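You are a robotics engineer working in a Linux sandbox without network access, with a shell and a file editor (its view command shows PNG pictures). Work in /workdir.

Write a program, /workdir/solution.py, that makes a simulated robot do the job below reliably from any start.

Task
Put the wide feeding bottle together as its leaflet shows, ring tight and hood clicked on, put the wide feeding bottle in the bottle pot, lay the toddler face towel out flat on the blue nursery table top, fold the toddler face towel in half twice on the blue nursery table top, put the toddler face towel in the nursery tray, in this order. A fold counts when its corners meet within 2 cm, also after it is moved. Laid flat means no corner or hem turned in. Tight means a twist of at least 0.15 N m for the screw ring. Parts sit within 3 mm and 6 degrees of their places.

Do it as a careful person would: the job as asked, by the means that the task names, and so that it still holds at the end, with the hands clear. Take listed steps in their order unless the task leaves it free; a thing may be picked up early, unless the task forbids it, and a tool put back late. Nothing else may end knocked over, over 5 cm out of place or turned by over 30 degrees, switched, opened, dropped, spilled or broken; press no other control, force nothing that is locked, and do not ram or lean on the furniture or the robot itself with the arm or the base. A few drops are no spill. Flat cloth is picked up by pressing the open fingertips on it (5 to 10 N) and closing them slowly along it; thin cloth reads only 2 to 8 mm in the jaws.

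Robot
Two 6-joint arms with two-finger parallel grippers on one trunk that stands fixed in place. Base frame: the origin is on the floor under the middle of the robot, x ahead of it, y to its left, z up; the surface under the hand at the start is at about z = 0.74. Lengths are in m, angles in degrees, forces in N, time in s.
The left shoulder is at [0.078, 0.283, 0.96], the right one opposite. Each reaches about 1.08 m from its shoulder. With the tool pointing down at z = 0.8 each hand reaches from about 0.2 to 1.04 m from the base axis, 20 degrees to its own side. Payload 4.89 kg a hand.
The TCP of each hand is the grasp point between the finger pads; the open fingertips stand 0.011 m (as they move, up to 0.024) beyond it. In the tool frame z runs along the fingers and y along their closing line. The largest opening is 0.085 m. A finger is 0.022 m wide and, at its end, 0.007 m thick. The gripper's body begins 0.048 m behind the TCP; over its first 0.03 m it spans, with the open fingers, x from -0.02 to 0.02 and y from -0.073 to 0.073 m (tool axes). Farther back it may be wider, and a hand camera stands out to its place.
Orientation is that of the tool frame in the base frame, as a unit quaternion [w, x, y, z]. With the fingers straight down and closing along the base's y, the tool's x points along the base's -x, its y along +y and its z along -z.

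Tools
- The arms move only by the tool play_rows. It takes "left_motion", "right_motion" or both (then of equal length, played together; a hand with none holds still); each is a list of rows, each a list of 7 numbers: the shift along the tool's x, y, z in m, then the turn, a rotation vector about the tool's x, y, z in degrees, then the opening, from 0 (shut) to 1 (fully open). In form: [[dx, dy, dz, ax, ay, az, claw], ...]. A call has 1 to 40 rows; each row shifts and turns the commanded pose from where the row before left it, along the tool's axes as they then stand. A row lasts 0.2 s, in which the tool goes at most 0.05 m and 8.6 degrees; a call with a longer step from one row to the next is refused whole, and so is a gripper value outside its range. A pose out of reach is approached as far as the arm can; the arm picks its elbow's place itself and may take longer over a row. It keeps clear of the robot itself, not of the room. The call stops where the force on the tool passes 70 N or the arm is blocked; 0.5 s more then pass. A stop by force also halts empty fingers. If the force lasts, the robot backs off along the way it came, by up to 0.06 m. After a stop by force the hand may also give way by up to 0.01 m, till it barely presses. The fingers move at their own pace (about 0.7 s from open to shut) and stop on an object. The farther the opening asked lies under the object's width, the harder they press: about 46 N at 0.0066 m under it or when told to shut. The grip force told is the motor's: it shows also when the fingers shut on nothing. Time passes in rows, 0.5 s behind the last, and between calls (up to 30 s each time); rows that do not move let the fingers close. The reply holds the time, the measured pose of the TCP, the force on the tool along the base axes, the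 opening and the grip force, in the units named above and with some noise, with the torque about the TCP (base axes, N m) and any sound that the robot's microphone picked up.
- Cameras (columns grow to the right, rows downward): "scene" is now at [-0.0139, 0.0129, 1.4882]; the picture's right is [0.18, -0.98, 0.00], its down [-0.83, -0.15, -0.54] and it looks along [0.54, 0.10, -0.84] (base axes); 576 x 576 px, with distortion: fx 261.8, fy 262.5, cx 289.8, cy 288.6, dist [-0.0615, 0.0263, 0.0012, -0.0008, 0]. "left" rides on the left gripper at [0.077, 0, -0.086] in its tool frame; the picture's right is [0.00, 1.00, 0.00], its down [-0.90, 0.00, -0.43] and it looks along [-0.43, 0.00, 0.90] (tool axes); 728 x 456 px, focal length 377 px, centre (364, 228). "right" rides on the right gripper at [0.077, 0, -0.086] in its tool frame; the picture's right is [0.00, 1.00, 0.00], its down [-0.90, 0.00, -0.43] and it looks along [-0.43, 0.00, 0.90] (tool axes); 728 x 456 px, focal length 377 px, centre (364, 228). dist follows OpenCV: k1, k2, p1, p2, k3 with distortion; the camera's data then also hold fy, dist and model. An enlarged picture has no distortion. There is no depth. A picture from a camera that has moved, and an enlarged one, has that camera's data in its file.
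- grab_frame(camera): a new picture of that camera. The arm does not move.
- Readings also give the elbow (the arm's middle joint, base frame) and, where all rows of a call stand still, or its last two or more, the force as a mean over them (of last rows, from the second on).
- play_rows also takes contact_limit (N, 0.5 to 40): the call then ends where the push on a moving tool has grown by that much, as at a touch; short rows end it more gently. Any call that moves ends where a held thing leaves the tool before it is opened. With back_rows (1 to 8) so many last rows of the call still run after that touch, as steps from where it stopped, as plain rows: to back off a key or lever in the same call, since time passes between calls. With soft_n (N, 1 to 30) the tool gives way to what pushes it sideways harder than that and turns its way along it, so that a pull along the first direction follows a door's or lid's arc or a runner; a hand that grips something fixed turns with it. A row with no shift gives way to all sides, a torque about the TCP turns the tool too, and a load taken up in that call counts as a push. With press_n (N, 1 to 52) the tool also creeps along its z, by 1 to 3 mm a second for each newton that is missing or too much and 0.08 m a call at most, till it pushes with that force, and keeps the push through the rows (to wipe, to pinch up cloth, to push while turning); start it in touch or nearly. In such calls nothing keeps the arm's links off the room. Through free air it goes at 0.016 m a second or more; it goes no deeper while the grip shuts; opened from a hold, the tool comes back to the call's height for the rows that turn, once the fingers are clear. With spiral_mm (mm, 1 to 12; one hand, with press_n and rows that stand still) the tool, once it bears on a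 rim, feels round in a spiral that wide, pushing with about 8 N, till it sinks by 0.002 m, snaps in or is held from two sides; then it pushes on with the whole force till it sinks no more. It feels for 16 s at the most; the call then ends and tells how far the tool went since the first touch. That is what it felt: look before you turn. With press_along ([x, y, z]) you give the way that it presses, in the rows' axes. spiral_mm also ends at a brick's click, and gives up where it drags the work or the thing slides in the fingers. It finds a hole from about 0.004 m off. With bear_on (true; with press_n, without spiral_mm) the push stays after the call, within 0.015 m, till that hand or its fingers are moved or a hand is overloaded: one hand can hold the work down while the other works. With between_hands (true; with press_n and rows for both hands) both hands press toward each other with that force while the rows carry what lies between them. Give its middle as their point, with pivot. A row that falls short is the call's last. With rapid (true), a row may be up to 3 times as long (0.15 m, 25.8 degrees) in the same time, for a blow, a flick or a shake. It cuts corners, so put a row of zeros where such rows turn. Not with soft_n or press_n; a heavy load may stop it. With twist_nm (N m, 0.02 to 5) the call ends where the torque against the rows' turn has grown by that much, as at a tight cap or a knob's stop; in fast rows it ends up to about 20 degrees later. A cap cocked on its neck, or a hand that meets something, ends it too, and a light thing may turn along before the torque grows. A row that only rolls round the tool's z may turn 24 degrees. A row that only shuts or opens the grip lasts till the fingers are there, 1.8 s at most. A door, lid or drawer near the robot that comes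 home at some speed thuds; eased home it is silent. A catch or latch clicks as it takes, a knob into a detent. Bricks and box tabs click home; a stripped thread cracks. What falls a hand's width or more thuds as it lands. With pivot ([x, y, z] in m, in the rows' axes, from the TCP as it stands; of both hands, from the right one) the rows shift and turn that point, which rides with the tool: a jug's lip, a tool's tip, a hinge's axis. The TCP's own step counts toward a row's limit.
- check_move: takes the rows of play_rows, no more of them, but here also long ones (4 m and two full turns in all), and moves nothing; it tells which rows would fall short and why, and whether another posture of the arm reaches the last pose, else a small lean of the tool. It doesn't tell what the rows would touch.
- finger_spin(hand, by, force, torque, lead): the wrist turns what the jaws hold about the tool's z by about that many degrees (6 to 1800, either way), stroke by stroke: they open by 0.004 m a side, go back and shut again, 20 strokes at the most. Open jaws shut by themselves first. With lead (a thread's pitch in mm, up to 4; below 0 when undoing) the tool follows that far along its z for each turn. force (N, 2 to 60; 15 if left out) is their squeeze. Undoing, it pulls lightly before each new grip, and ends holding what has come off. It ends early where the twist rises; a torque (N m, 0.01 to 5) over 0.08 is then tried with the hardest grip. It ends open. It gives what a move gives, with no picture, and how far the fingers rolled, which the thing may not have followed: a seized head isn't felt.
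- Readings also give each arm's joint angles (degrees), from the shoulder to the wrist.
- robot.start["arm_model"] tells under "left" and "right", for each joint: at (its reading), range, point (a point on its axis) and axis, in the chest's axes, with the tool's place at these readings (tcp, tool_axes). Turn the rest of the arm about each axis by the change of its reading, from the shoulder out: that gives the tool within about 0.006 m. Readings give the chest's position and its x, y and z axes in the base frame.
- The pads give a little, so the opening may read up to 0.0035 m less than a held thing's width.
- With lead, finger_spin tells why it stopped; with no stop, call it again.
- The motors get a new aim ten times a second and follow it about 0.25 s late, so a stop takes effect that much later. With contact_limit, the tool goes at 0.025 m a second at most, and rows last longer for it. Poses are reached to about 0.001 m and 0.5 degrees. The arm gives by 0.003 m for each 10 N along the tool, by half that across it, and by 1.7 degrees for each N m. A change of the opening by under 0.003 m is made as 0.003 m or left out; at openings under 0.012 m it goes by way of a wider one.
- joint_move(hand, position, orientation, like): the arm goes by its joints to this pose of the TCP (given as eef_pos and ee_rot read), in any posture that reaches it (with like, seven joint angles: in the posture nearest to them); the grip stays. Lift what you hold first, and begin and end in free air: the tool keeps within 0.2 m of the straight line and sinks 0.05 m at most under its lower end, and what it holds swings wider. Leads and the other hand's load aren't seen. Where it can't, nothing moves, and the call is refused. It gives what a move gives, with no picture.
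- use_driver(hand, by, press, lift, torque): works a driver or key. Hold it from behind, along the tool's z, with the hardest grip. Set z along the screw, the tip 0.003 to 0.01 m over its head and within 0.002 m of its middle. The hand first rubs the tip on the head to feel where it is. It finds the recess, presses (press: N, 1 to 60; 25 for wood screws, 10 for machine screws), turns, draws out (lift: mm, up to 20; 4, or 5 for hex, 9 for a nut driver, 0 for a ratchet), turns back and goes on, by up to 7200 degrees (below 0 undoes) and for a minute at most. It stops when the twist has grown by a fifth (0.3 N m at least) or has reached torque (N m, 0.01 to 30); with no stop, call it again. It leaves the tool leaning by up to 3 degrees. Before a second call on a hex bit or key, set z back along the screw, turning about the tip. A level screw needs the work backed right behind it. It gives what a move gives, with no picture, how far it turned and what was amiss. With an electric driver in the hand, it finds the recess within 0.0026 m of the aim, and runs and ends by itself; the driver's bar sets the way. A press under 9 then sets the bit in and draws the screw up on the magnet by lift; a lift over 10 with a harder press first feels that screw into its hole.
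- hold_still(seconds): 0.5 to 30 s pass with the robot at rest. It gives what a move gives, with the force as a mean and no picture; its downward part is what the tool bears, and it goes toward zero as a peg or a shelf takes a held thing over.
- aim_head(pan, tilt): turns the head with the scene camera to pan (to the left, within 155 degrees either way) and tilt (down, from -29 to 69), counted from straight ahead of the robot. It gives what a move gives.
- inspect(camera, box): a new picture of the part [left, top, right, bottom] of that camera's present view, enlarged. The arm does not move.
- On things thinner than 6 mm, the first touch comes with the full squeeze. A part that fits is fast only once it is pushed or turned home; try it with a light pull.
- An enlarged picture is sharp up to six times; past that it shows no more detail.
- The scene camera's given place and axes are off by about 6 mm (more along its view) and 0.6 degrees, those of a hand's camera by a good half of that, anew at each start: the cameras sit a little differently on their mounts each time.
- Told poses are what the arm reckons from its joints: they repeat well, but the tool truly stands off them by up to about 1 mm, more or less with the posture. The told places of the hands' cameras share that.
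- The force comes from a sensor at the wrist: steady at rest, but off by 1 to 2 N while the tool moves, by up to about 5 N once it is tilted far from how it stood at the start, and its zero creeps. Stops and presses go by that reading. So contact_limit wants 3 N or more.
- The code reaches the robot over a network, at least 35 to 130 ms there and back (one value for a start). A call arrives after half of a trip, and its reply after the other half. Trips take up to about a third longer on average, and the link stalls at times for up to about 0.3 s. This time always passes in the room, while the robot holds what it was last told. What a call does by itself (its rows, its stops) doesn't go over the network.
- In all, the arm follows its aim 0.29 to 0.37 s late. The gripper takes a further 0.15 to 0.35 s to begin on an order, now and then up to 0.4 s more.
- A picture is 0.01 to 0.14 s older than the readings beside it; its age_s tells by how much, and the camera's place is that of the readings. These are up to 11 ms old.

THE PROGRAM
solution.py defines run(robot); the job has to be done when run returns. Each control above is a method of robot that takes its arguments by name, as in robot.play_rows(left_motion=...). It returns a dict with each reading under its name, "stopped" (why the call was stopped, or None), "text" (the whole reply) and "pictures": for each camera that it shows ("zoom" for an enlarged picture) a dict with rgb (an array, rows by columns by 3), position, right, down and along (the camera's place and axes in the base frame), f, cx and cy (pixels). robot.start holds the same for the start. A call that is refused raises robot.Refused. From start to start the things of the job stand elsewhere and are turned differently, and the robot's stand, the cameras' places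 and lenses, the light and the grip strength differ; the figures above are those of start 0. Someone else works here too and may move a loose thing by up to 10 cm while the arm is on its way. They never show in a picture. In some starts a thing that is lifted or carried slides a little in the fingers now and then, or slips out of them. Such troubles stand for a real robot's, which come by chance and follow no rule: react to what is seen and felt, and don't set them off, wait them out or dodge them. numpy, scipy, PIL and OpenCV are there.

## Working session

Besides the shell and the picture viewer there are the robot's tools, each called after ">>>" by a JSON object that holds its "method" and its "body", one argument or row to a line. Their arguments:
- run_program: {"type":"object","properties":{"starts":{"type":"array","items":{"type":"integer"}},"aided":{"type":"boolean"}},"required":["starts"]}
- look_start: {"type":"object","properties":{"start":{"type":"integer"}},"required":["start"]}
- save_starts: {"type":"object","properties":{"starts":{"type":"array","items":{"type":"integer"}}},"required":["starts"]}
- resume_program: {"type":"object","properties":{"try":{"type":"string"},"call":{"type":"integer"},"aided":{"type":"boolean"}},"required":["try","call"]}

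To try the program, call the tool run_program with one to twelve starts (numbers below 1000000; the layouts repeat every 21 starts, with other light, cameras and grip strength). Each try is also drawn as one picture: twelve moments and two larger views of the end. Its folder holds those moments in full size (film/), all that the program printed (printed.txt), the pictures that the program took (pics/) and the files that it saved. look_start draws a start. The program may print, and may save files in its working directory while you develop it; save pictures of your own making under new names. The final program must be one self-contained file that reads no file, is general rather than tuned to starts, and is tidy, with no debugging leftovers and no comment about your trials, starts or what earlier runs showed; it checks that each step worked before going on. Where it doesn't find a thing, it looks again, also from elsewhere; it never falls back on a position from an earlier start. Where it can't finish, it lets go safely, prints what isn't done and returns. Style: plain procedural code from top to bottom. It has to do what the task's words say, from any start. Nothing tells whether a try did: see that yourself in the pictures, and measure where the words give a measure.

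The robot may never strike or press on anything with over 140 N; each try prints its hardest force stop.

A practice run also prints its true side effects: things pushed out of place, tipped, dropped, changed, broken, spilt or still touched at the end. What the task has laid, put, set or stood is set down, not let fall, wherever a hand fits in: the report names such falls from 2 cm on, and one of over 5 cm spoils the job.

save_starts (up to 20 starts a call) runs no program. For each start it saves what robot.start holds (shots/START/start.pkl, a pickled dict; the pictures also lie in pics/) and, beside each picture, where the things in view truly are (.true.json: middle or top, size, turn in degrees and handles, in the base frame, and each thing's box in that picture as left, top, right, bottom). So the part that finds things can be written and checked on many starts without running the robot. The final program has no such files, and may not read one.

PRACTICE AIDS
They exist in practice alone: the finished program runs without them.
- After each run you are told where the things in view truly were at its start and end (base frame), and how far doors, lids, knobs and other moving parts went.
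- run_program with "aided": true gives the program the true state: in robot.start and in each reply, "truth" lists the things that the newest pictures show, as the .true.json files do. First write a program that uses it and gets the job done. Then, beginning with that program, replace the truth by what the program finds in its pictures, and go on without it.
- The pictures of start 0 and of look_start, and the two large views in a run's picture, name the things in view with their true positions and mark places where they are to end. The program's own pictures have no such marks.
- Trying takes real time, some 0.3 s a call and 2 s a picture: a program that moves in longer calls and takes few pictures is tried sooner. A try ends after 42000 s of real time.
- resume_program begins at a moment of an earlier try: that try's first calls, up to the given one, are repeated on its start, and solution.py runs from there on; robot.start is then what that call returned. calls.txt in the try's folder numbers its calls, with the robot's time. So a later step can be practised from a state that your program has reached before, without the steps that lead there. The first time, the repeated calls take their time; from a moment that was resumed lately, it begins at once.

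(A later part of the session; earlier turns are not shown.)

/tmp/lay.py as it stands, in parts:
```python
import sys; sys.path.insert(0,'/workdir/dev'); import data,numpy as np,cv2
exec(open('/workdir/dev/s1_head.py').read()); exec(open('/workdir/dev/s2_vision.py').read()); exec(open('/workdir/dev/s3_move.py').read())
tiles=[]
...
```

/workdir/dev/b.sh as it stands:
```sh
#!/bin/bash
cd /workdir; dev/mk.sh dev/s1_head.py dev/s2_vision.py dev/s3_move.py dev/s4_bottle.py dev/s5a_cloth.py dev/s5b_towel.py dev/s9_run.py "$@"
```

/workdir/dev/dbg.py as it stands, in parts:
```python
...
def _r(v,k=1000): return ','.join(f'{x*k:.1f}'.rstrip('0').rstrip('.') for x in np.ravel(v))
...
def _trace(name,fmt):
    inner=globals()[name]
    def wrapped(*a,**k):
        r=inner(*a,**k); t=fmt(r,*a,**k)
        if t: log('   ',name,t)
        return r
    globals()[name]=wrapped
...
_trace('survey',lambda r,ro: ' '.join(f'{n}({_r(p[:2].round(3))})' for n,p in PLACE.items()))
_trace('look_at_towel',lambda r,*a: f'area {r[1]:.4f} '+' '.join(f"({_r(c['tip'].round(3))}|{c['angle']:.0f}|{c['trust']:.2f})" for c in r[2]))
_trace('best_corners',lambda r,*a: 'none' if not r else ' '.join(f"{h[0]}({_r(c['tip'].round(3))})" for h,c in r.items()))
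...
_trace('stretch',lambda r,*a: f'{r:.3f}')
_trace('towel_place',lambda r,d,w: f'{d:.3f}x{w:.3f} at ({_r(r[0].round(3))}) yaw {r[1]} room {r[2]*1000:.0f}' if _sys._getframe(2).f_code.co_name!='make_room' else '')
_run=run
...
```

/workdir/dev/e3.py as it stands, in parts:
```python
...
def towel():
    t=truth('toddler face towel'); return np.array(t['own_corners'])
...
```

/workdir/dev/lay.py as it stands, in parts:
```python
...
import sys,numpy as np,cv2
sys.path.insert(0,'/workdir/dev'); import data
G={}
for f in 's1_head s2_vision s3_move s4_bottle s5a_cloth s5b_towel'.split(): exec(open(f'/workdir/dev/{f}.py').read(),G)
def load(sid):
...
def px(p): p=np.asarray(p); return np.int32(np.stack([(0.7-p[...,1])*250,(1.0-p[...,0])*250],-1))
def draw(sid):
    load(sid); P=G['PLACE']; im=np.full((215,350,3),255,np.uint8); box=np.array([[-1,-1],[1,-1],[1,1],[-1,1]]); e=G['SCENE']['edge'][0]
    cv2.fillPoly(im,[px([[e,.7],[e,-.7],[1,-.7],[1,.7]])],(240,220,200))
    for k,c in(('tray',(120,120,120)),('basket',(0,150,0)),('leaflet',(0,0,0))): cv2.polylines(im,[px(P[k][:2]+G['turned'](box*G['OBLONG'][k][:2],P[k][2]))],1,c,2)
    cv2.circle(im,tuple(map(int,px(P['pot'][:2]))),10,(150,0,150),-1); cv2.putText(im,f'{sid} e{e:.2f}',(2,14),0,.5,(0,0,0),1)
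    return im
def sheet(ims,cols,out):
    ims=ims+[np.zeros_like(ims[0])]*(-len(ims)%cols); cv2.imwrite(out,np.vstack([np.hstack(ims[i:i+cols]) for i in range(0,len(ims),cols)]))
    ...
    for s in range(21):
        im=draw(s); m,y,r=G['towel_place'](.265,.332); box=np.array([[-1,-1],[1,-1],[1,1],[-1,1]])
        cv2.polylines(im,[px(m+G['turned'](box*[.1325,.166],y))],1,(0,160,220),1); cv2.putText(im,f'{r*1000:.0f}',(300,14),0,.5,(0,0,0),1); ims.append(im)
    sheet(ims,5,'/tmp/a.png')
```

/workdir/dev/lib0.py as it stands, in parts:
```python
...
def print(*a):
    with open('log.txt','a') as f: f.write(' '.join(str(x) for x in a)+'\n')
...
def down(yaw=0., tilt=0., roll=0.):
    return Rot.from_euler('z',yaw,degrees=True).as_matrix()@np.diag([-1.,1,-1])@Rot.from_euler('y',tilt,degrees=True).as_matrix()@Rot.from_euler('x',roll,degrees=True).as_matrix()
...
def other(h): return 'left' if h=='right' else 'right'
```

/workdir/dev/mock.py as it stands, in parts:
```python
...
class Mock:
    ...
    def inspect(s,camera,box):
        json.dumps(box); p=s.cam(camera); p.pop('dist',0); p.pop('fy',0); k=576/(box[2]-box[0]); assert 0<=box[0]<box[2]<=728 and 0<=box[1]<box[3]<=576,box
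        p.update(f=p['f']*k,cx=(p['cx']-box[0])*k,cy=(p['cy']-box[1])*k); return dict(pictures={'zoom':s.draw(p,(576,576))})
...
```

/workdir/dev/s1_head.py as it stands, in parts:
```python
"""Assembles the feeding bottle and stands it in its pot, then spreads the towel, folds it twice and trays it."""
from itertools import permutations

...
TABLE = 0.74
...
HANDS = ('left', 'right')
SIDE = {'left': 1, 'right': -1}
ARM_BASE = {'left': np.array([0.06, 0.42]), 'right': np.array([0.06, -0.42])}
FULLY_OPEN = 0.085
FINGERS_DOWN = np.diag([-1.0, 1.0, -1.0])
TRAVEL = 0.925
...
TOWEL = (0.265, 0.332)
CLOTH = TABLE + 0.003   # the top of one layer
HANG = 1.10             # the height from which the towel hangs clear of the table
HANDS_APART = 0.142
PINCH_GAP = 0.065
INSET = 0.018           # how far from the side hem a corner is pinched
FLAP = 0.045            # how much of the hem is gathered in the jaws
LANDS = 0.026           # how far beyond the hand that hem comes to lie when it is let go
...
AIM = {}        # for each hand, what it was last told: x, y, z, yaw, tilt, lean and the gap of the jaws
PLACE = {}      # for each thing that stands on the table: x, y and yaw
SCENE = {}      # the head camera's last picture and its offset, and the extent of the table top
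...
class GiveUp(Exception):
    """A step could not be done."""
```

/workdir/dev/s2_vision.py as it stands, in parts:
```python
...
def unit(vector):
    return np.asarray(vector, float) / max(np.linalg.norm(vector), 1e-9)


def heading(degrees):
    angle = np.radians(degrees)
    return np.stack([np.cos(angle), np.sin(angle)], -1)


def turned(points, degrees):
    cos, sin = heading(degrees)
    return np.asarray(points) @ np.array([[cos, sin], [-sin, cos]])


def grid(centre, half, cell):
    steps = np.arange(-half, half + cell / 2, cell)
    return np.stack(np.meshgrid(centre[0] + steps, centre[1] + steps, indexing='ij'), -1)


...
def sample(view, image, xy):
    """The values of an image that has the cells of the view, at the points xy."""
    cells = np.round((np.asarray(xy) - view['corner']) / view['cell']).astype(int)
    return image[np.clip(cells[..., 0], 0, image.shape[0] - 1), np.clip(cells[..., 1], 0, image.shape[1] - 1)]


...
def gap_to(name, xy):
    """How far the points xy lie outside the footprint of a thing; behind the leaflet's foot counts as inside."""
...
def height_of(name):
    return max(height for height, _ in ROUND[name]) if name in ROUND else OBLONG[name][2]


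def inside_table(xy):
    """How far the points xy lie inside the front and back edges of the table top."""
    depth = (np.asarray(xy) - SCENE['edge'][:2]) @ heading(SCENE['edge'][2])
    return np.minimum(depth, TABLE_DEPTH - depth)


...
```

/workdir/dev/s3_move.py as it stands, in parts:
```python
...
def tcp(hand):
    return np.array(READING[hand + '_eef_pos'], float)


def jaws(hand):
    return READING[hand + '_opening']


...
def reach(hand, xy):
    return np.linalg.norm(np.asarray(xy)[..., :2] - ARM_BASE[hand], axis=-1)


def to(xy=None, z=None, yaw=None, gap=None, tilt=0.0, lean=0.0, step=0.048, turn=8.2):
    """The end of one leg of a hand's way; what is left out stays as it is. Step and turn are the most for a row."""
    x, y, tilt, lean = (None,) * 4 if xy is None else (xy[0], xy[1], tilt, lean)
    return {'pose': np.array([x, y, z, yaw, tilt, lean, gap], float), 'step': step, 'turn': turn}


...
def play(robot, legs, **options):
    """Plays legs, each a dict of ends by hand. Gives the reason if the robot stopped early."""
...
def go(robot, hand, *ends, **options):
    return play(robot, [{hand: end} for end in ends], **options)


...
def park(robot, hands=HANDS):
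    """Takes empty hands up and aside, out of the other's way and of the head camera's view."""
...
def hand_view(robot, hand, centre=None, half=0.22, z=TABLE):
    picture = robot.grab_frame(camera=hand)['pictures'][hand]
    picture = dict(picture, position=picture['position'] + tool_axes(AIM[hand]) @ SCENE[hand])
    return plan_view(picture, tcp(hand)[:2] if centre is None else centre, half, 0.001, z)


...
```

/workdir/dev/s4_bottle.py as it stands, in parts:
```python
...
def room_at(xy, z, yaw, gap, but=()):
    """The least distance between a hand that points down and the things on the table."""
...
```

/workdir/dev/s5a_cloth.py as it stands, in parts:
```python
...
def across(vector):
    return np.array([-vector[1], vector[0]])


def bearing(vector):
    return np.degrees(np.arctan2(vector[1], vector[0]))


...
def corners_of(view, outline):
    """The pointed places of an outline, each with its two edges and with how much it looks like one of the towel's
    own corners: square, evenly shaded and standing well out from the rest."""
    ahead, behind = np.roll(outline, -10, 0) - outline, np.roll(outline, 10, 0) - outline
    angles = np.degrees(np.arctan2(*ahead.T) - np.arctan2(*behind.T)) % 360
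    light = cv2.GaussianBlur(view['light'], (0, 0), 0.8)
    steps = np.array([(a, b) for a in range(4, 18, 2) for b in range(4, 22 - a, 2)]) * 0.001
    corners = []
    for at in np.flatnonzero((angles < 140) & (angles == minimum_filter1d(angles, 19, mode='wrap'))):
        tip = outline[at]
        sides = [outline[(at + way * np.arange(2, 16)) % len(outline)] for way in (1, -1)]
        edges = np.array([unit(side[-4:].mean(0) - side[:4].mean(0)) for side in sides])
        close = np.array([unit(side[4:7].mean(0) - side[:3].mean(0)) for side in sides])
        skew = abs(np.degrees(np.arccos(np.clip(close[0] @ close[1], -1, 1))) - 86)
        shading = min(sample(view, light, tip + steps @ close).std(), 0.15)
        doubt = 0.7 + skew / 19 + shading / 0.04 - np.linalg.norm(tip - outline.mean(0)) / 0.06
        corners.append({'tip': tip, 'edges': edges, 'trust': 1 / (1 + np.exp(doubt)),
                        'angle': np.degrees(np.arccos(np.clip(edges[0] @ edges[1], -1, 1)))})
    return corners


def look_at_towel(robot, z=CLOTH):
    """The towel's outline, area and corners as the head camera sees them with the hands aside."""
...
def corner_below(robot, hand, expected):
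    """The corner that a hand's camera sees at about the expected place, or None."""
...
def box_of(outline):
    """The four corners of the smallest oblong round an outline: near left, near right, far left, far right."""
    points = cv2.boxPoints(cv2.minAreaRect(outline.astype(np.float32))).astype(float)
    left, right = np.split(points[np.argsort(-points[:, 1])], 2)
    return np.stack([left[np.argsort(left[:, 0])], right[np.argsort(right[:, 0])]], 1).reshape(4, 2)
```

```bash
cd /workdir; python3 - <<'E'
p='dev/s1_head.py'; s=open(p).read()
s=s.replace("HANG = 1.10 ","HANG = 1.17 ")
s=s.replace("FULLY_OPEN = 0.085\n","FULLY_OPEN = 0.085\n")
open(p,'w').write(s)
p='dev/s5a_cloth.py'; s=open(p).read()
s=s.replace("""        doubt = 0.7 + skew / 19 + shading / 0.04 - np.linalg.norm(tip - outline.mean(0)) / 0.06
        corners.append({'tip': tip, 'edges': edges, 'trust': 1 / (1 + np.exp(doubt)),
""","""        doubt = 0.7 + skew / 19 + shading / 0.04 - np.linalg.norm(tip - outline.mean(0)) / 0.06
        corners.append({'tip': tip, 'edges': edges, 'doubt': doubt,
""")
s=s.replace("""each with its two edges and with how much it looks like one of the towel's
    own corners: square, evenly shaded and standing well out from the rest.""","""each with its two edges and with the log odds against its being one of the
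    towel's own corners, which are square, evenly shaded and stand well out from the rest.""")
open(p,'w').write(s)
p='dev/dbg.py'; s=open(p).read()
s=s.replace("{c['trust']:.2f}","{-c['doubt']:.1f}")
s=s.replace("""_trace('towel_place',lambda r,d,w: f'{d:.3f}x{w:.3f} at ({_r(r[0].round(3))}) yaw {r[1]} room {r[2]*1000:.0f}' if _sys._getframe(2).f_code.co_name!='make_room' else '')""",
"""_trace('towel_place',lambda r,d,w,*a: f'{d:.3f}x{w:.3f} at ({_r(r[0].round(3))}) yaw {r[1]} room {r[2]*1000:.0f} run {r[3]*1000:.0f}' if _sys._getframe(2).f_code.co_name=='lift_and_lay' else '')""")
open(p,'w').write(s)
E
cat > dev/s5b_towel.py <<'E'


# ---------------------------------------------------------------- spreading the towel

def spot_grip(spot, yaw):
    """A pinch that closes on a spot from both sides."""
    return {'start': spot, 'end': spot, 'yaw': yaw, 'lean': 0.0}


def edge_grip(point, inward, yaw, lean=0.0):
    """A pinch of an edge at a point: one finger pins the cloth a flap's length in, and the other, which the lean
    brings lower, sweeps up to it."""
    return {'start': point + inward * (FLAP - PINCH_GAP / 2), 'end': point + inward * (FLAP - 0.003), 'yaw': yaw,
            'lean': lean * np.sign(inward @ heading(yaw + 90))}


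def corner_grip(corner, toward):
    """A pinch of a corner, on the hem that leads toward a point, or astride the tip if that is a narrow one."""
    if corner['angle'] < 62:
        middle = unit(corner['edges'].sum(0))
        return spot_grip(corner['tip'] + 0.032 * middle, bearing(middle))
    which = np.argmax(corner['edges'] @ (toward - corner['tip']))
    hem = corner['edges'][which]
    inset = INSET + max(0.0, FLAP * (corner['edges'][1 - which] @ hem))
    return edge_grip(corner['tip'] + inset * hem, across(hem) * (1 - 2 * which), bearing(hem))


def can_grip(hand, grip):
    """Tells if a hand can make a pinch, and sets its yaw to one that the wrist can take."""
    grip['yaw'] = (grip['yaw'] + 90 * SIDE[hand] + 180) % 360 - 180 - 90 * SIDE[hand]
    if not -200 < grip['yaw'] * SIDE[hand] < 60:
        grip.update(yaw=grip['yaw'] - 180 * np.sign(grip['yaw']), lean=-grip['lean'])
    return (0.3 < reach(hand, grip['start']) < 0.88 and inside_table(grip['start']) > 0.008
            and room_at(grip['start'], TABLE + 0.028, grip['yaw'], PINCH_GAP) > 0.001)


def arms_apart(spots):
    """Tells if both hands can be at their spots at once, with the wrists and forearms clear of each other."""
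    arms = []
    for hand in HANDS:
        way = unit(spots[hand] - (0.02, 0.29 * SIDE[hand]))
        wrist = spots[hand] - 0.1 * way
        joints = [spots[hand], wrist, wrist + 0.127 * SIDE[hand] * across(way), ARM_BASE[hand]]
        arms.append(np.concatenate([np.linspace(*link, 10) for link in zip(joints, joints[1:])]))
    return np.linalg.norm(arms[0][:, None] - arms[1], axis=-1).min() > HANDS_APART


def hover(robot, grips, z=0.82):
    """Brings the open hands over their pinches, from the sides where there are two."""
    park(robot, [hand for hand in HANDS if hand not in grips])
    side = 0.04 * (len(grips) - 1)
    play(robot, [{hand: to(z=max(AIM[hand][2], TRAVEL)) for hand in grips},
                 {hand: to(grip['start'] + (0, side * SIDE[hand]), 0.94, grip['yaw'], PINCH_GAP, step=0.09, turn=20)
                  for hand, grip in grips.items()}, {hand: to() for hand in grips}], rapid=True)
    play(robot, [{hand: to(grip['start'], TRAVEL) for hand, grip in grips.items()}, {hand: to(z=z) for hand in grips},
                 {hand: to() for hand in grips}])


def has_cloth(hand):
    return 0.0015 < jaws(hand) < 0.035 and AIM[hand][6] < 0.001


def pinch(robot, grips, low):
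    """Presses the open fingertips on the cloth, from a height just over it, closes them and lifts a little.
    Gives the hands that then hold cloth."""
    if play(robot, [{hand: to(grip['start'], yaw=grip['yaw'], lean=grip['lean']) for hand, grip in grips.items()},
                    {hand: to(z=low, step=0.012) for hand in grips}]):
        return []
    closing = [{hand: to(grip['start'] + (grip['end'] - grip['start']) * part, gap=PINCH_GAP * (1 - part),
                         lean=grip['lean']) for hand, grip in grips.items()}
               for part in (*[0] * 9, *np.linspace(0.125, 1, 8), 1)]
    play(robot, closing, press_n=7)
    play(robot, [{hand: to(z=tcp(hand)[2] + 0.012, step=0.008) for hand in grips}, {hand: to() for hand in grips}])
    return [hand for hand in grips if has_cloth(hand)]


def let_go(robot, hands, gap=0.05):
    play(robot, [{hand: to(gap=gap) for hand in hands}, {hand: to(z=AIM[hand][2] + 0.03, step=0.012) for hand in hands},
                 {hand: to(z=max(AIM[hand][2] + 0.03, TRAVEL)) for hand in hands}])


def towel_place(depth, width, yaws=range(-20, 21, 4)):
    """The middle and yaw of the roomiest oblong of that size on the table, the room round it, and how long a run-up
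    there is to its near side."""
    sides = np.array([(x, y) for x in np.linspace(-0.5, 0.5, 7) for y in np.linspace(-0.5, 0.5, 9)]) * (depth, width)
    middles = grid(SCENE['middle'], 0.168, 0.008).reshape(-1, 2)
    best = (-1.0,)
    for yaw in yaws:
        points = middles[:, None] + turned(sides, yaw)
        rooms = [inside_table(points).min(1) + 0.005,
                 0.9 - np.maximum(reach('left', points[:, -1]), reach('right', points[:, -9]))]
        rooms += [gap_to(name, points).min(1) - 0.015 * (name == 'leaflet') for name in PLACE]
        run_up = points[:, None, :9:2] - np.arange(0.01, 0.105, 0.01)[:, None, None] * heading(yaw)
        free = run_up[..., 0] > 0.28
        if 'pot' in PLACE:
            rooms.append(gap_to('pot', points[:, [0, 8]]).min(1) - 0.04)
            free &= gap_to('pot', run_up) > 0.008
        run_up = 0.01 * np.cumprod(free.all(2), 1).sum(1)
        rooms = np.minimum(rooms, 0.06)
        score = rooms.min(0) + 0.3 * rooms.mean(0) + 0.25 * np.minimum(run_up, 0.07) - 2e-4 * abs(yaw)
        at = np.argmax(score - 0.02 * np.linalg.norm(middles - SCENE['middle'], axis=1))
        if score[at] > best[0]:
            best = (score[at], middles[at], yaw, rooms.min(0)[at], run_up[at])
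    return best[1:]


def held_line(hands, middle, yaw, width, z, **pace):
    """Ends for one hand at a place, or for two side by side about it."""
    if len(hands) == 1:
        return {hands[0]: to(middle, z, np.clip(yaw - 90 * SIDE[hands[0]], -135, 135), **pace)}
    return {hand: to(middle + SIDE[hand] * width / 2 * heading(yaw + 90), z, yaw - 90 * SIDE[hand], **pace)
            for hand in hands}


def hang_up(robot, hands):
    """Lifts the pinched towel over the free part of the table, and draws it taut if two hands hold it. Gives the
    hands that still hold it and, if two, how far they are apart."""
    middle = towel_place(*TOWEL)[0]
    between = AIM[hands[0]][:2] - AIM[hands[-1]][:2]
    halfway = (AIM[hands[0]][:2] - between / 2 + middle) / 2
    width = max(np.linalg.norm(between) - 0.015, HANDS_APART)
    play(robot, [{hand: to(z=0.96, step=0.035) for hand in hands},
                 held_line(hands, halfway, (bearing(between) - 90) / 2 * (len(hands) - 1), width, 1.09, step=0.04),
                 held_line(hands, middle, 0, width, HANG, step=0.04), {hand: to() for hand in hands}])
    if len(hands) == 2 and all(map(has_cloth, hands)):
        play(robot, [held_line(HANDS, middle, 0, 0.43, HANG, step=0.004)], contact_limit=3)
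    empty = [hand for hand in hands if not has_cloth(hand)]
    if empty:
        play(robot, [{hand: to(gap=0.05) for hand in empty}])
        park(robot, empty)
    hands = [hand for hand in hands if hand not in empty]
    return hands, np.linalg.norm(tcp('left') - tcp('right')) * (len(hands) == 2)


def lift_and_lay(robot, hands, by_corners=True):
    """Lets the pinched towel hang and draws it out over the table, its lowest point trailing. Gives what that tells
    of the towel: the way it was drawn, whether it hung by a whole hem, and the log odds of a corner at each hand."""
    hands, taut = hang_up(robot, hands)
    if not hands:
        return {}
    odds = [np.clip((0.007 - jaws(hand)) / 0.001, -3, 2.5) if by_corners else -3 for hand in hands]
    hems = [side for side in TOWEL if abs(taut + 0.03 - side) < 0.022 and min(odds) > -2.5]
    depth = sum(TOWEL) - hems[0] if hems else 0.23 if taut > 0.37 else 0.32 if taut else 0.4 if by_corners else 0.35
    if taut:
        middle, yaw, room, run_up = towel_place(depth, hems[0] if hems else 0.85 * taut, range(-45, 46, 5))
    else:
        middle, yaw, room, run_up = towel_place(depth, 0.15, (*range(-90, -39, 10), *range(40, 91, 10)))
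    width = max(taut - 0.012 + (0 if hems else 2 * np.clip(room - 0.03, -0.04, 0)), HANDS_APART)
    forward = heading(yaw)
    way = [(depth / 2, HANG), (-run_up, HANG), (-run_up, min(TABLE + depth + 0.045, HANG)), *[(-run_up, None)] * 2,
           (0.06, TABLE + depth - 0.05), (depth - LANDS - 0.025, TABLE + 0.045), (depth - LANDS, TABLE + 0.032)]
    play(robot, [held_line(hands, middle + (part - depth / 2) * forward, yaw, width, z, step=0.03) for part, z in way])
    held = [(AIM[hand][:2] + 0.015 * forward, own) for hand, own in zip(hands, odds)]
    let_go(robot, hands)
    return {'forward': forward, 'hem': bool(hems), 'held': held}


def pull_from_heap(robot, outline):
    """Pinches the towel in its middle, as it lies heaped, and lays it on the table."""
    spots = grid(outline.mean(0), 0.1, 0.01).reshape(-1, 2)
    depths = np.array([cv2.pointPolygonTest(outline.astype(np.float32), tuple(spot), True) for spot in spots])
    for name in PLACE:
        depths = np.minimum(depths, np.abs(gap_to(name, spots)) - (0.06 if name in ('pot', 'leaflet') else 0.02))
    spot = spots[depths.argmax()]
    hand = min(HANDS, key=lambda one: reach(one, spot))
    grips = {hand: spot_grip(spot, max((0, -90 * SIDE[hand], 90 * SIDE[hand]),
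                                       key=lambda yaw: min(room_at(spot, 0.78, yaw, PINCH_GAP, ['basket']), 0.01)))}
    hover(robot, grips, 0.86)
    go(robot, hand, to(z=0.78, step=0.005), contact_limit=5)
    view = hand_view(robot, hand, spot, 0.1, TABLE + 0.02)
    under = grid(spot - 0.025 * heading(grips[hand]['yaw']), 0.02, 0.004)
    if sample(view, view['cloth'], under).mean() > 0.5 and pinch(robot, grips, AIM[hand][2]):
        return lift_and_lay(robot, [hand], False)
    let_go(robot, [hand], PINCH_GAP)
    return {}


def best_corners(outline, area, corners, last, failed):
    """Two corners, by hand, that the hands can pinch at once and that promise to open the towel; failing that, one.
    What trailed in the last laying is likely one of the towel's own corners; where a pinch has failed counts less."""
    held = last.get('held', [])
    hints = held + [(place, -2.0) for place in failed]
    if last and area < 0.8 * np.prod(TOWEL):
        hints.append((outline[np.argmin(outline @ last['forward'])], 2.5))
    for corner in corners:
        odds = sum(own for place, own in hints if np.linalg.norm(corner['tip'] - place) < 0.045) - corner['doubt']
        corner['trust'] = 1 / (1 + np.exp(-odds))
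        corner['held'] = any(np.linalg.norm(corner['tip'] - place) < 0.05 for place, _ in held)
    rooms = [towel_place(*size)[2] for size in (TOWEL[::-1], TOWEL)]
    choices = []
    for left, right in permutations(corners, 2):
        grips = {'left': corner_grip(left, right['tip']), 'right': corner_grip(right, left['tip'])}
        if all(can_grip(hand, grips[hand]) for hand in HANDS) and arms_apart({hand: grips[hand]['end'] for hand in HANDS}):
            between = left['tip'] - right['tip']
            worth = left['trust'] * right['trust'] * (1 + 0.2 * unit(between)[1])
            worth *= 0.3 if np.linalg.norm(between) > TOWEL[1] + 0.03 else 1
            worth *= (0.6 if last['hem'] else 0.03) if left['held'] and right['held'] else 1
            if area > 0.8 * np.prod(TOWEL):
                worth *= np.clip(1 + 25 * (rooms[int(np.linalg.norm(between) > np.mean(TOWEL))] - 0.02), 0.1, 1)
            choices.append((worth, {'left': left, 'right': right}))
    for corner, hand in product(corners, HANDS):
        if can_grip(hand, corner_grip(corner, SCENE['middle'])):
            worth = 0.03 * corner['trust'] * (0.3 if corner['held'] else 1) * (1.5 - reach(hand, corner['tip']))
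            choices.append((worth, {hand: corner}))
    return max(choices, key=lambda choice: choice[0], default=(0, {}))[1]


def grip_corners(robot, corners):
    """Pinches a corner with each hand that has one, after a look from close by. Gives the hands that failed."""
    toward = {hand: corners[other]['tip'] if other in corners else SCENE['middle'] for hand, other in (HANDS, HANDS[::-1])}
    grips = {hand: corner_grip(corner, toward[hand]) for hand, corner in corners.items()}
    for hand, grip in grips.items():
        can_grip(hand, grip)
    hover(robot, grips)
    seen = {hand: corner_below(robot, hand, corner['tip']) for hand, corner in corners.items()}
    if None in seen.values():
        return [hand for hand in corners if seen[hand] is None]
    for hand, key in product(corners, ('start', 'end')):
        grips[hand][key] = grips[hand][key] + seen[hand]['tip'] - corners[hand]['tip']
    holding = pinch(robot, grips, TABLE + 0.04)
    return [hand for hand in corners if hand not in holding]


def full_size(tips, slack):
    """Tells if four corners, in the order of box_of, span the whole towel."""
    sides = np.linalg.norm(tips[[0, 2, 0, 1]] - tips[[1, 3, 2, 3]], axis=1)
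    return (sides > np.repeat(TOWEL if sides[:2].sum() < sides[2:].sum() else TOWEL[::-1], 2) - slack).all()


def flat_corners(outline, corners):
    """The corners, in the order of box_of, if the towel lies as a whole oblong of its full size; else None."""
    box = box_of(outline)
    own = [min(corners, key=lambda corner: np.linalg.norm(corner['tip'] - place), default=None) for place in box]
    if None in own or any(np.linalg.norm(corner['tip'] - place) > 0.025 or abs(corner['angle'] - 90) > 20
                          for corner, place in zip(own, box)):
        return None
    tips = np.array([corner['tip'] for corner in own])
    return tips if full_size(tips, 0.016) else None


def spread_towel(robot, at_least=0):
    """Lays the towel out by its most promising corners, again and again, till it lies flat. Gives its corners."""
    last, failed = {}, []
    for _ in range(14):
        outline, area, corners = look_at_towel(robot)
        tips = flat_corners(outline, corners)
        if tips is not None and (last or not at_least):
            return tips
        if 'basket' in PLACE and gap_to('basket', outline.mean(0)) < 0.02:
            last, failed = pull_from_heap(robot, look_at_towel(robot, TABLE + 0.035)[0]), []
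            continue
        chosen = best_corners(outline, area, corners, last, failed)
        if not chosen or len(failed) > 4:
            last, failed = pull_from_heap(robot, outline), []
            continue
        missed = grip_corners(robot, chosen)
        if missed:
            let_go(robot, chosen, PINCH_GAP)
            failed += [chosen[hand]['tip'] for hand in missed]
        else:
            last, failed = lift_and_lay(robot, [hand for hand in HANDS if hand in chosen]), []
    raise GiveUp('the towel does not lie flat')
E
cat > dev/s5c_fold.py <<'E'


# ---------------------------------------------------------------- folding the towel

def hem_grips(tips, inward):
    """Pinches, by hand, at both ends of the hem between a left and a right corner."""
    hem = unit(tips[1] - tips[0])
    grips = {hand: edge_grip(tip + INSET * SIDE[hand] * hem, inward, bearing(SIDE[hand] * hem))
             for hand, tip in zip(HANDS, tips)}
    for hand, grip in grips.items():
        can_grip(hand, grip)
    return grips


def corners_from_above(robot, tips, inward):
    """A hem's left and right corner as the hands see them from close by, or None."""
    hover(robot, hem_grips(tips, inward))
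    seen = [corner_below(robot, hand, tip) for hand, tip in zip(HANDS, tips)]
    return None if None in seen else np.array([corner['tip'] for corner in seen])


def swing_over(robot, ends, layers):
    """Carries the pinched hem over in an arc low enough to leave the rest where it lies, and puts it down."""
    starts = {hand: AIM[hand][:2] for hand in ends}
    span = np.mean([np.linalg.norm(ends[hand] - starts[hand]) for hand in ends])
    rest = TABLE + 0.03 + 0.004 * layers
    arc = [(0.15, 0.17), (0.4, 0.3), (0.6, 0.3), (0.85, 0.15), (1, 0)]
    play(robot, [{hand: to(starts[hand] + part * (ends[hand] - starts[hand]), rest + rise * span, step=0.018)
                  for hand in ends} for part, rise in arc] + [{hand: to() for hand in ends}])
    kept = all(map(has_cloth, ends))
    let_go(robot, ends)
    return kept


def fold_lengthwise(robot, tips):
    """Folds the flat towel with both hands, its far hem onto the near one or the other way, as there is more room.
    Gives the corners that stayed and the way from them to the fold, or None."""
    pairs = tips.reshape(2, 2, 2)
    rooms = [min([gap_to(name, (3 * stays + moves).mean(0) / 4) for name in ('pot', 'leaflet') if name in PLACE] + [1])
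             for stays, moves in (pairs, pairs[::-1])]
    stays, moves = pairs if rooms[0] > min(rooms[1], 0.16) else pairs[::-1]
    way = unit((stays - moves).sum(0))
    stays = corners_from_above(robot, stays, -way)
    moves = None if stays is None else corners_from_above(robot, moves, way)
    if moves is None or not full_size(np.r_[stays, moves], 0.013):
        return None
    way = unit((stays - moves).sum(0))
    if len(pinch(robot, hem_grips(moves, way), TABLE + 0.033)) < 2:
        return let_go(robot, HANDS, PINCH_GAP)
    hem = unit(stays[1] - stays[0])
    ends = {hand: tip + INSET * SIDE[hand] * hem - LANDS * way for hand, tip in zip(HANDS, stays)}
    return (stays, -way) if swing_over(robot, ends, 1) else None


def fold_across(robot, outline, side, lean=6, part=0.45, lands=LANDS):
    """Folds the left end of the strip onto its right end. The towel's own corners lie opposite the given side."""
    box = box_of(outline)
    tips, creases = box.reshape(2, 2, 2)[::1 if side[0] > 0 else -1]
    inset = part * (creases - tips).mean(0)
    way = unit(tips[1] - tips[0])
    hand = 'left' if reach('left', tips[1] + inset) < max(0.85, reach('right', tips[0] + inset)) else 'right'
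    for end in (1, 0):
        grip = edge_grip(tips[end] + inset, way * (1 - 2 * end), bearing(inset), lean)
        can_grip(hand, grip)
        hover(robot, {hand: grip}, 0.83)
        seen = corner_below(robot, hand, tips[end])
        if seen is None:
            return False
        tips[end] = seen['tip']
    grip = edge_grip(tips[0] + inset, way, bearing(inset), lean)
    can_grip(hand, grip)
    if not pinch(robot, {hand: grip}, TABLE + 0.038):
        let_go(robot, [hand], PINCH_GAP)
        return False
    hand_view(robot, hand)
    return swing_over(robot, {hand: tips[1] + inset - lands * way}, 3)


def put_in_tray(robot, outline, lean=10):
    """Pinches the folded towel at its last fold and draws it into the tray."""
    box = box_of(outline)
    left, right = box[::2].mean(0), box[1::2].mean(0)
    way, length = unit(right - left), np.linalg.norm(right - left)
    grip = edge_grip(left, way, bearing(across(way)), lean)
    hover(robot, {'right': grip}, 0.83)
    hand_view(robot, 'right')
    if not pinch(robot, {'right': grip}, TABLE + 0.045):
        let_go(robot, ['right'], PINCH_GAP)
        return False
    hand_view(robot, 'right')
    middle, yaw = PLACE['tray'][:2], (PLACE['tray'][2] + 45) % 90 - 45
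    back = heading(yaw + 90)
    hang = length - FLAP + 0.03
    end = middle + back * (length / 2 - LANDS)
    start = end - back * (hang + 0.005)
    high = TABLE + max(hang + 0.06, height_of('pot') + 0.04)
    go(robot, 'right', to(AIM['right'][:2] + way * hang / 2, TABLE + hang, step=0.015), to(z=high, step=0.03),
       to(start, high, yaw, step=0.03), to(), to())
    robot.inspect(camera='scene', box=[280, 130, 520, 370])
    go(robot, 'right', to(z=TABLE + hang + 0.02, step=0.015), to(start + 0.03 * back, TABLE + hang - 0.005, step=0.015),
       to(end, TABLE + 0.046, step=0.015), to())
    let_go(robot, ['right'])
    return True


def do_towel(robot):
    for attempt in range(4):
        folded = fold_lengthwise(robot, spread_towel(robot, attempt))
        if folded:
            break
    fold_across(robot, look_at_towel(robot, CLOTH + 0.003)[0], folded[1])
    put_in_tray(robot, look_at_towel(robot, CLOTH + 0.008)[0])
    look_at_towel(robot, CLOTH + 0.012)


E
sed -i 's/from itertools import permutations/from itertools import permutations, product/' dev/s1_head.py
sed -i 's#dev/s5b_towel.py#dev/s5b_towel.py dev/s5c_fold.py#' dev/b.sh
sed -i "s/s5a_cloth s5b_towel'/s5a_cloth s5b_towel s5c_fold'/; s/m,y,r=G/m,y,r,_=G/" dev/lay.py
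sed -i "/_trace('stretch'/c _trace('hang_up',lambda r,*a: f'{r[0]} {r[1]:.3f}')" dev/dbg.py
cat > /tmp/t.py <<'E'
import sys,time; sys.path.insert(0,'/workdir/dev')
from lay import *
ims=[]; box=np.array([[-1,-1],[1,-1],[1,1],[-1,1]])
for s in (0,3,4,7,8,9,11,14,17,18):
  for row in (0,1):
    im=draw(s); t=time.time()
    for k,(d,w,ys,c) in enumerate([[(.265,.332,range(-45,46,5),(0,160,220)),(.332,.265,range(-45,46,5),(0,0,255))],[(.32,.2,range(-45,46,5),(0,160,220)),(.4,.15,(*range(-90, -39, 10), *range(40, 91, 10)),(0,0,255))]][row]):
        m,y,r,u=G['towel_place'](d,w,ys); f=G['heading'](y)
        cv2.polylines(im,[px(m+G['turned'](box*[d/2,w/2],y))],1,c,1); cv2.polylines(im,[px([m,m-f*(d/2+u)])],0,c,1); cv2.putText(im,f'{r*1000:.0f} {u*1000:.0f}',(280,14+16*k),0,.5,c,1)
    ims.append(im)
print(time.time()-t)
sheet(ims[::2][:5]+ims[1::2][:5]+ims[::2][5:]+ims[1::2][5:],5,'/tmp/a.png')
E
python3 /tmp/t.py
```

```text
1.529569387435913
```

View /tmp/a.png

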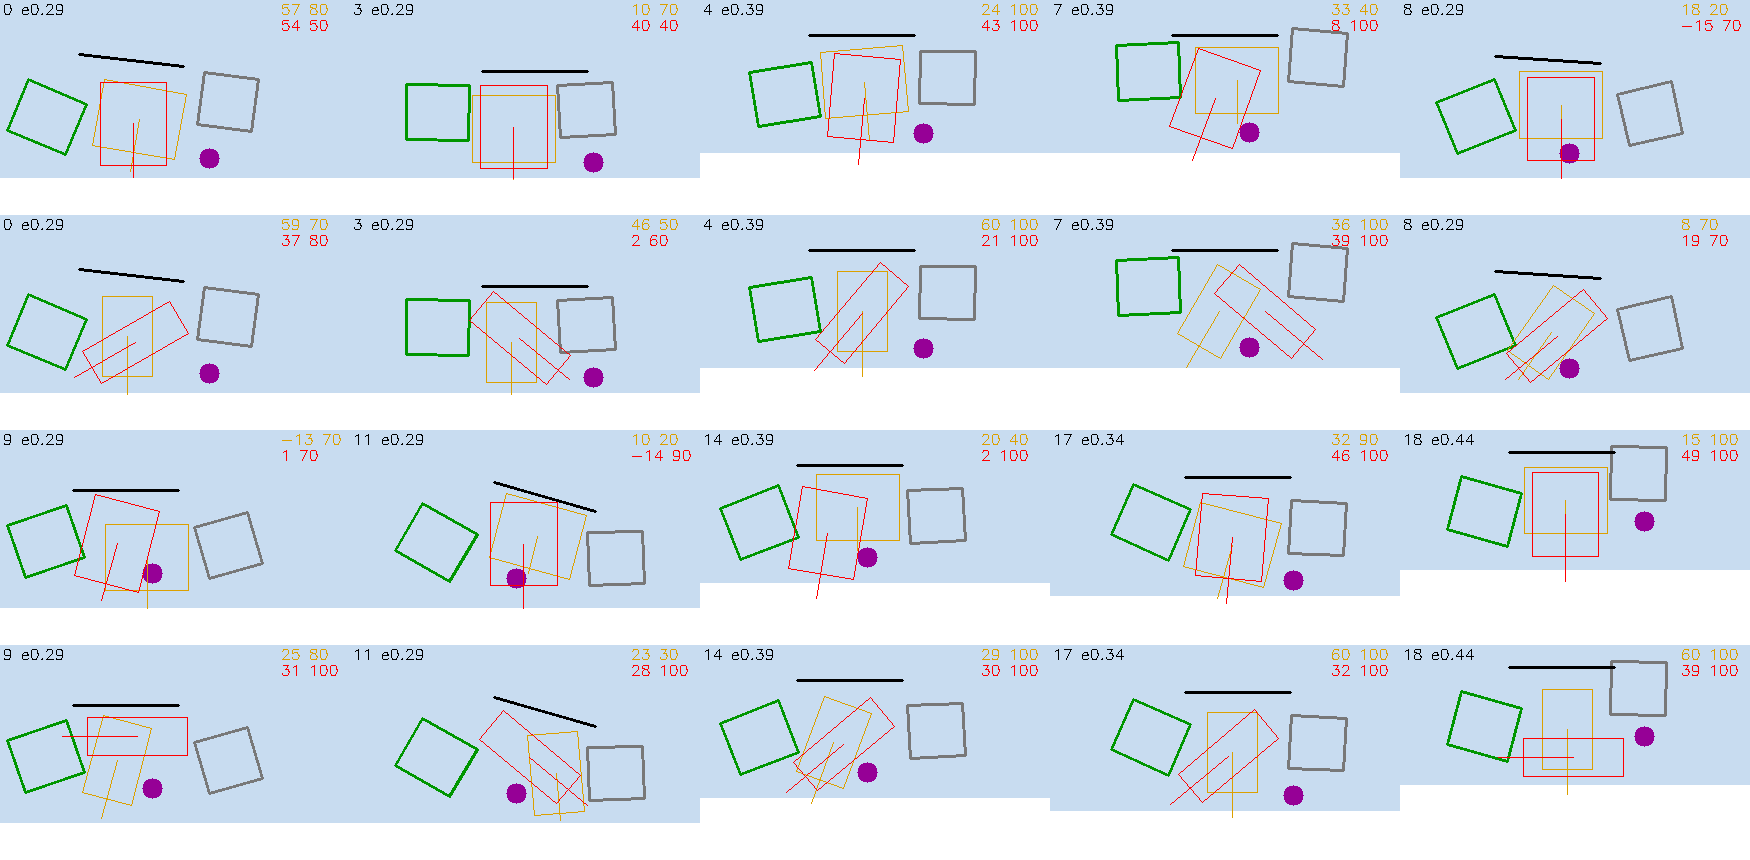

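```bash
cd /workdir; python3 - <<'E'
p='dev/s5b_towel.py'; s=open(p).read()
a=s.index('def towel_place'); b=s.index('def held_line')
s=s[:a]+'''def towel_place(depth, width, yaws=range(-20, 21, 5)):
    """The middle and yaw of the roomiest oblong of that size on the table, the room round it, and how long a run-up
    there is to its near side. At worst it reaches over the rim of the basket or the tray."""
    box = np.array([(-1, 1), (-1, -1), (1, -1), (1, 1)]) * (depth / 2, width / 2)
    sides = np.concatenate([np.linspace(box[at - 1], box[at], 6)[1:] for at in range(4)])
    middles = grid(SCENE['middle'], 0.168, 0.008).reshape(-1, 2)
    best = (-9.0,)
    for yaw in yaws:
        points, corners = middles[:, None] + turned(sides, yaw), middles[:, None] + turned(box, yaw)
        firm = [inside_table(corners).min(1) + 0.005,
                0.9 - np.maximum(reach('left', corners[:, 3]), reach('right', corners[:, 2]))]
        firm += [gap_to(name, points[:, 14:]).min(1) - 0.015 * (name == 'leaflet') for name in PLACE]
        run_up = np.minimum((corners[:, :2, 0].min(1) - 0.28) / max(heading(yaw)[0], 0.01), 0.1)
        if 'pot' in PLACE:
            offset = turned(PLACE['pot'][:2] - middles, -yaw)
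            beyond = np.abs(offset) - box[3]
            firm += [np.linalg.norm(np.maximum(beyond, 0), axis=1) + np.minimum(beyond.max(1), 0) - 0.04,
                     gap_to('pot', corners).min(1) - 0.035]
            run_up = np.where((offset[:, 0] < 0) & (beyond[:, 1] < 0.045), np.minimum(run_up, beyond[:, 0] - 0.045), run_up)
        rooms = np.minimum(firm + [gap_to(name, points).min(1) for name in PLACE], 0.06)
        score = rooms.min(0) + 0.3 * rooms.mean(0) + 3 * np.minimum(firm, 0).sum(0) + 0.25 * np.minimum(run_up, 0.07)
        at = np.argmax(score - 0.02 * np.linalg.norm(middles - SCENE['middle'], axis=1))
        if score[at] - 2e-4 * abs(yaw) > best[0]:
            best = (score[at] - 2e-4 * abs(yaw), middles[at], yaw, rooms.min(0)[at], run_up[at])
    return best[1:]


'''+s[b:]
s=s.replace("0.85 * taut, range(-45, 46, 5))","0.85 * taut, range(-60, 61, 5))")
open(p,'w').write(s)
E
sed -i 's/range(-45,46,5)/range(-60,61,5)/g; s/im=draw(s); t=time.time()/im=draw(s); G["PLACE"]["pot"][0]-=0.036*(s in(8,9,11,14)); t=time.time()/' /tmp/t.py; python3 /tmp/t.py
```

```text
0.5304803848266602
```

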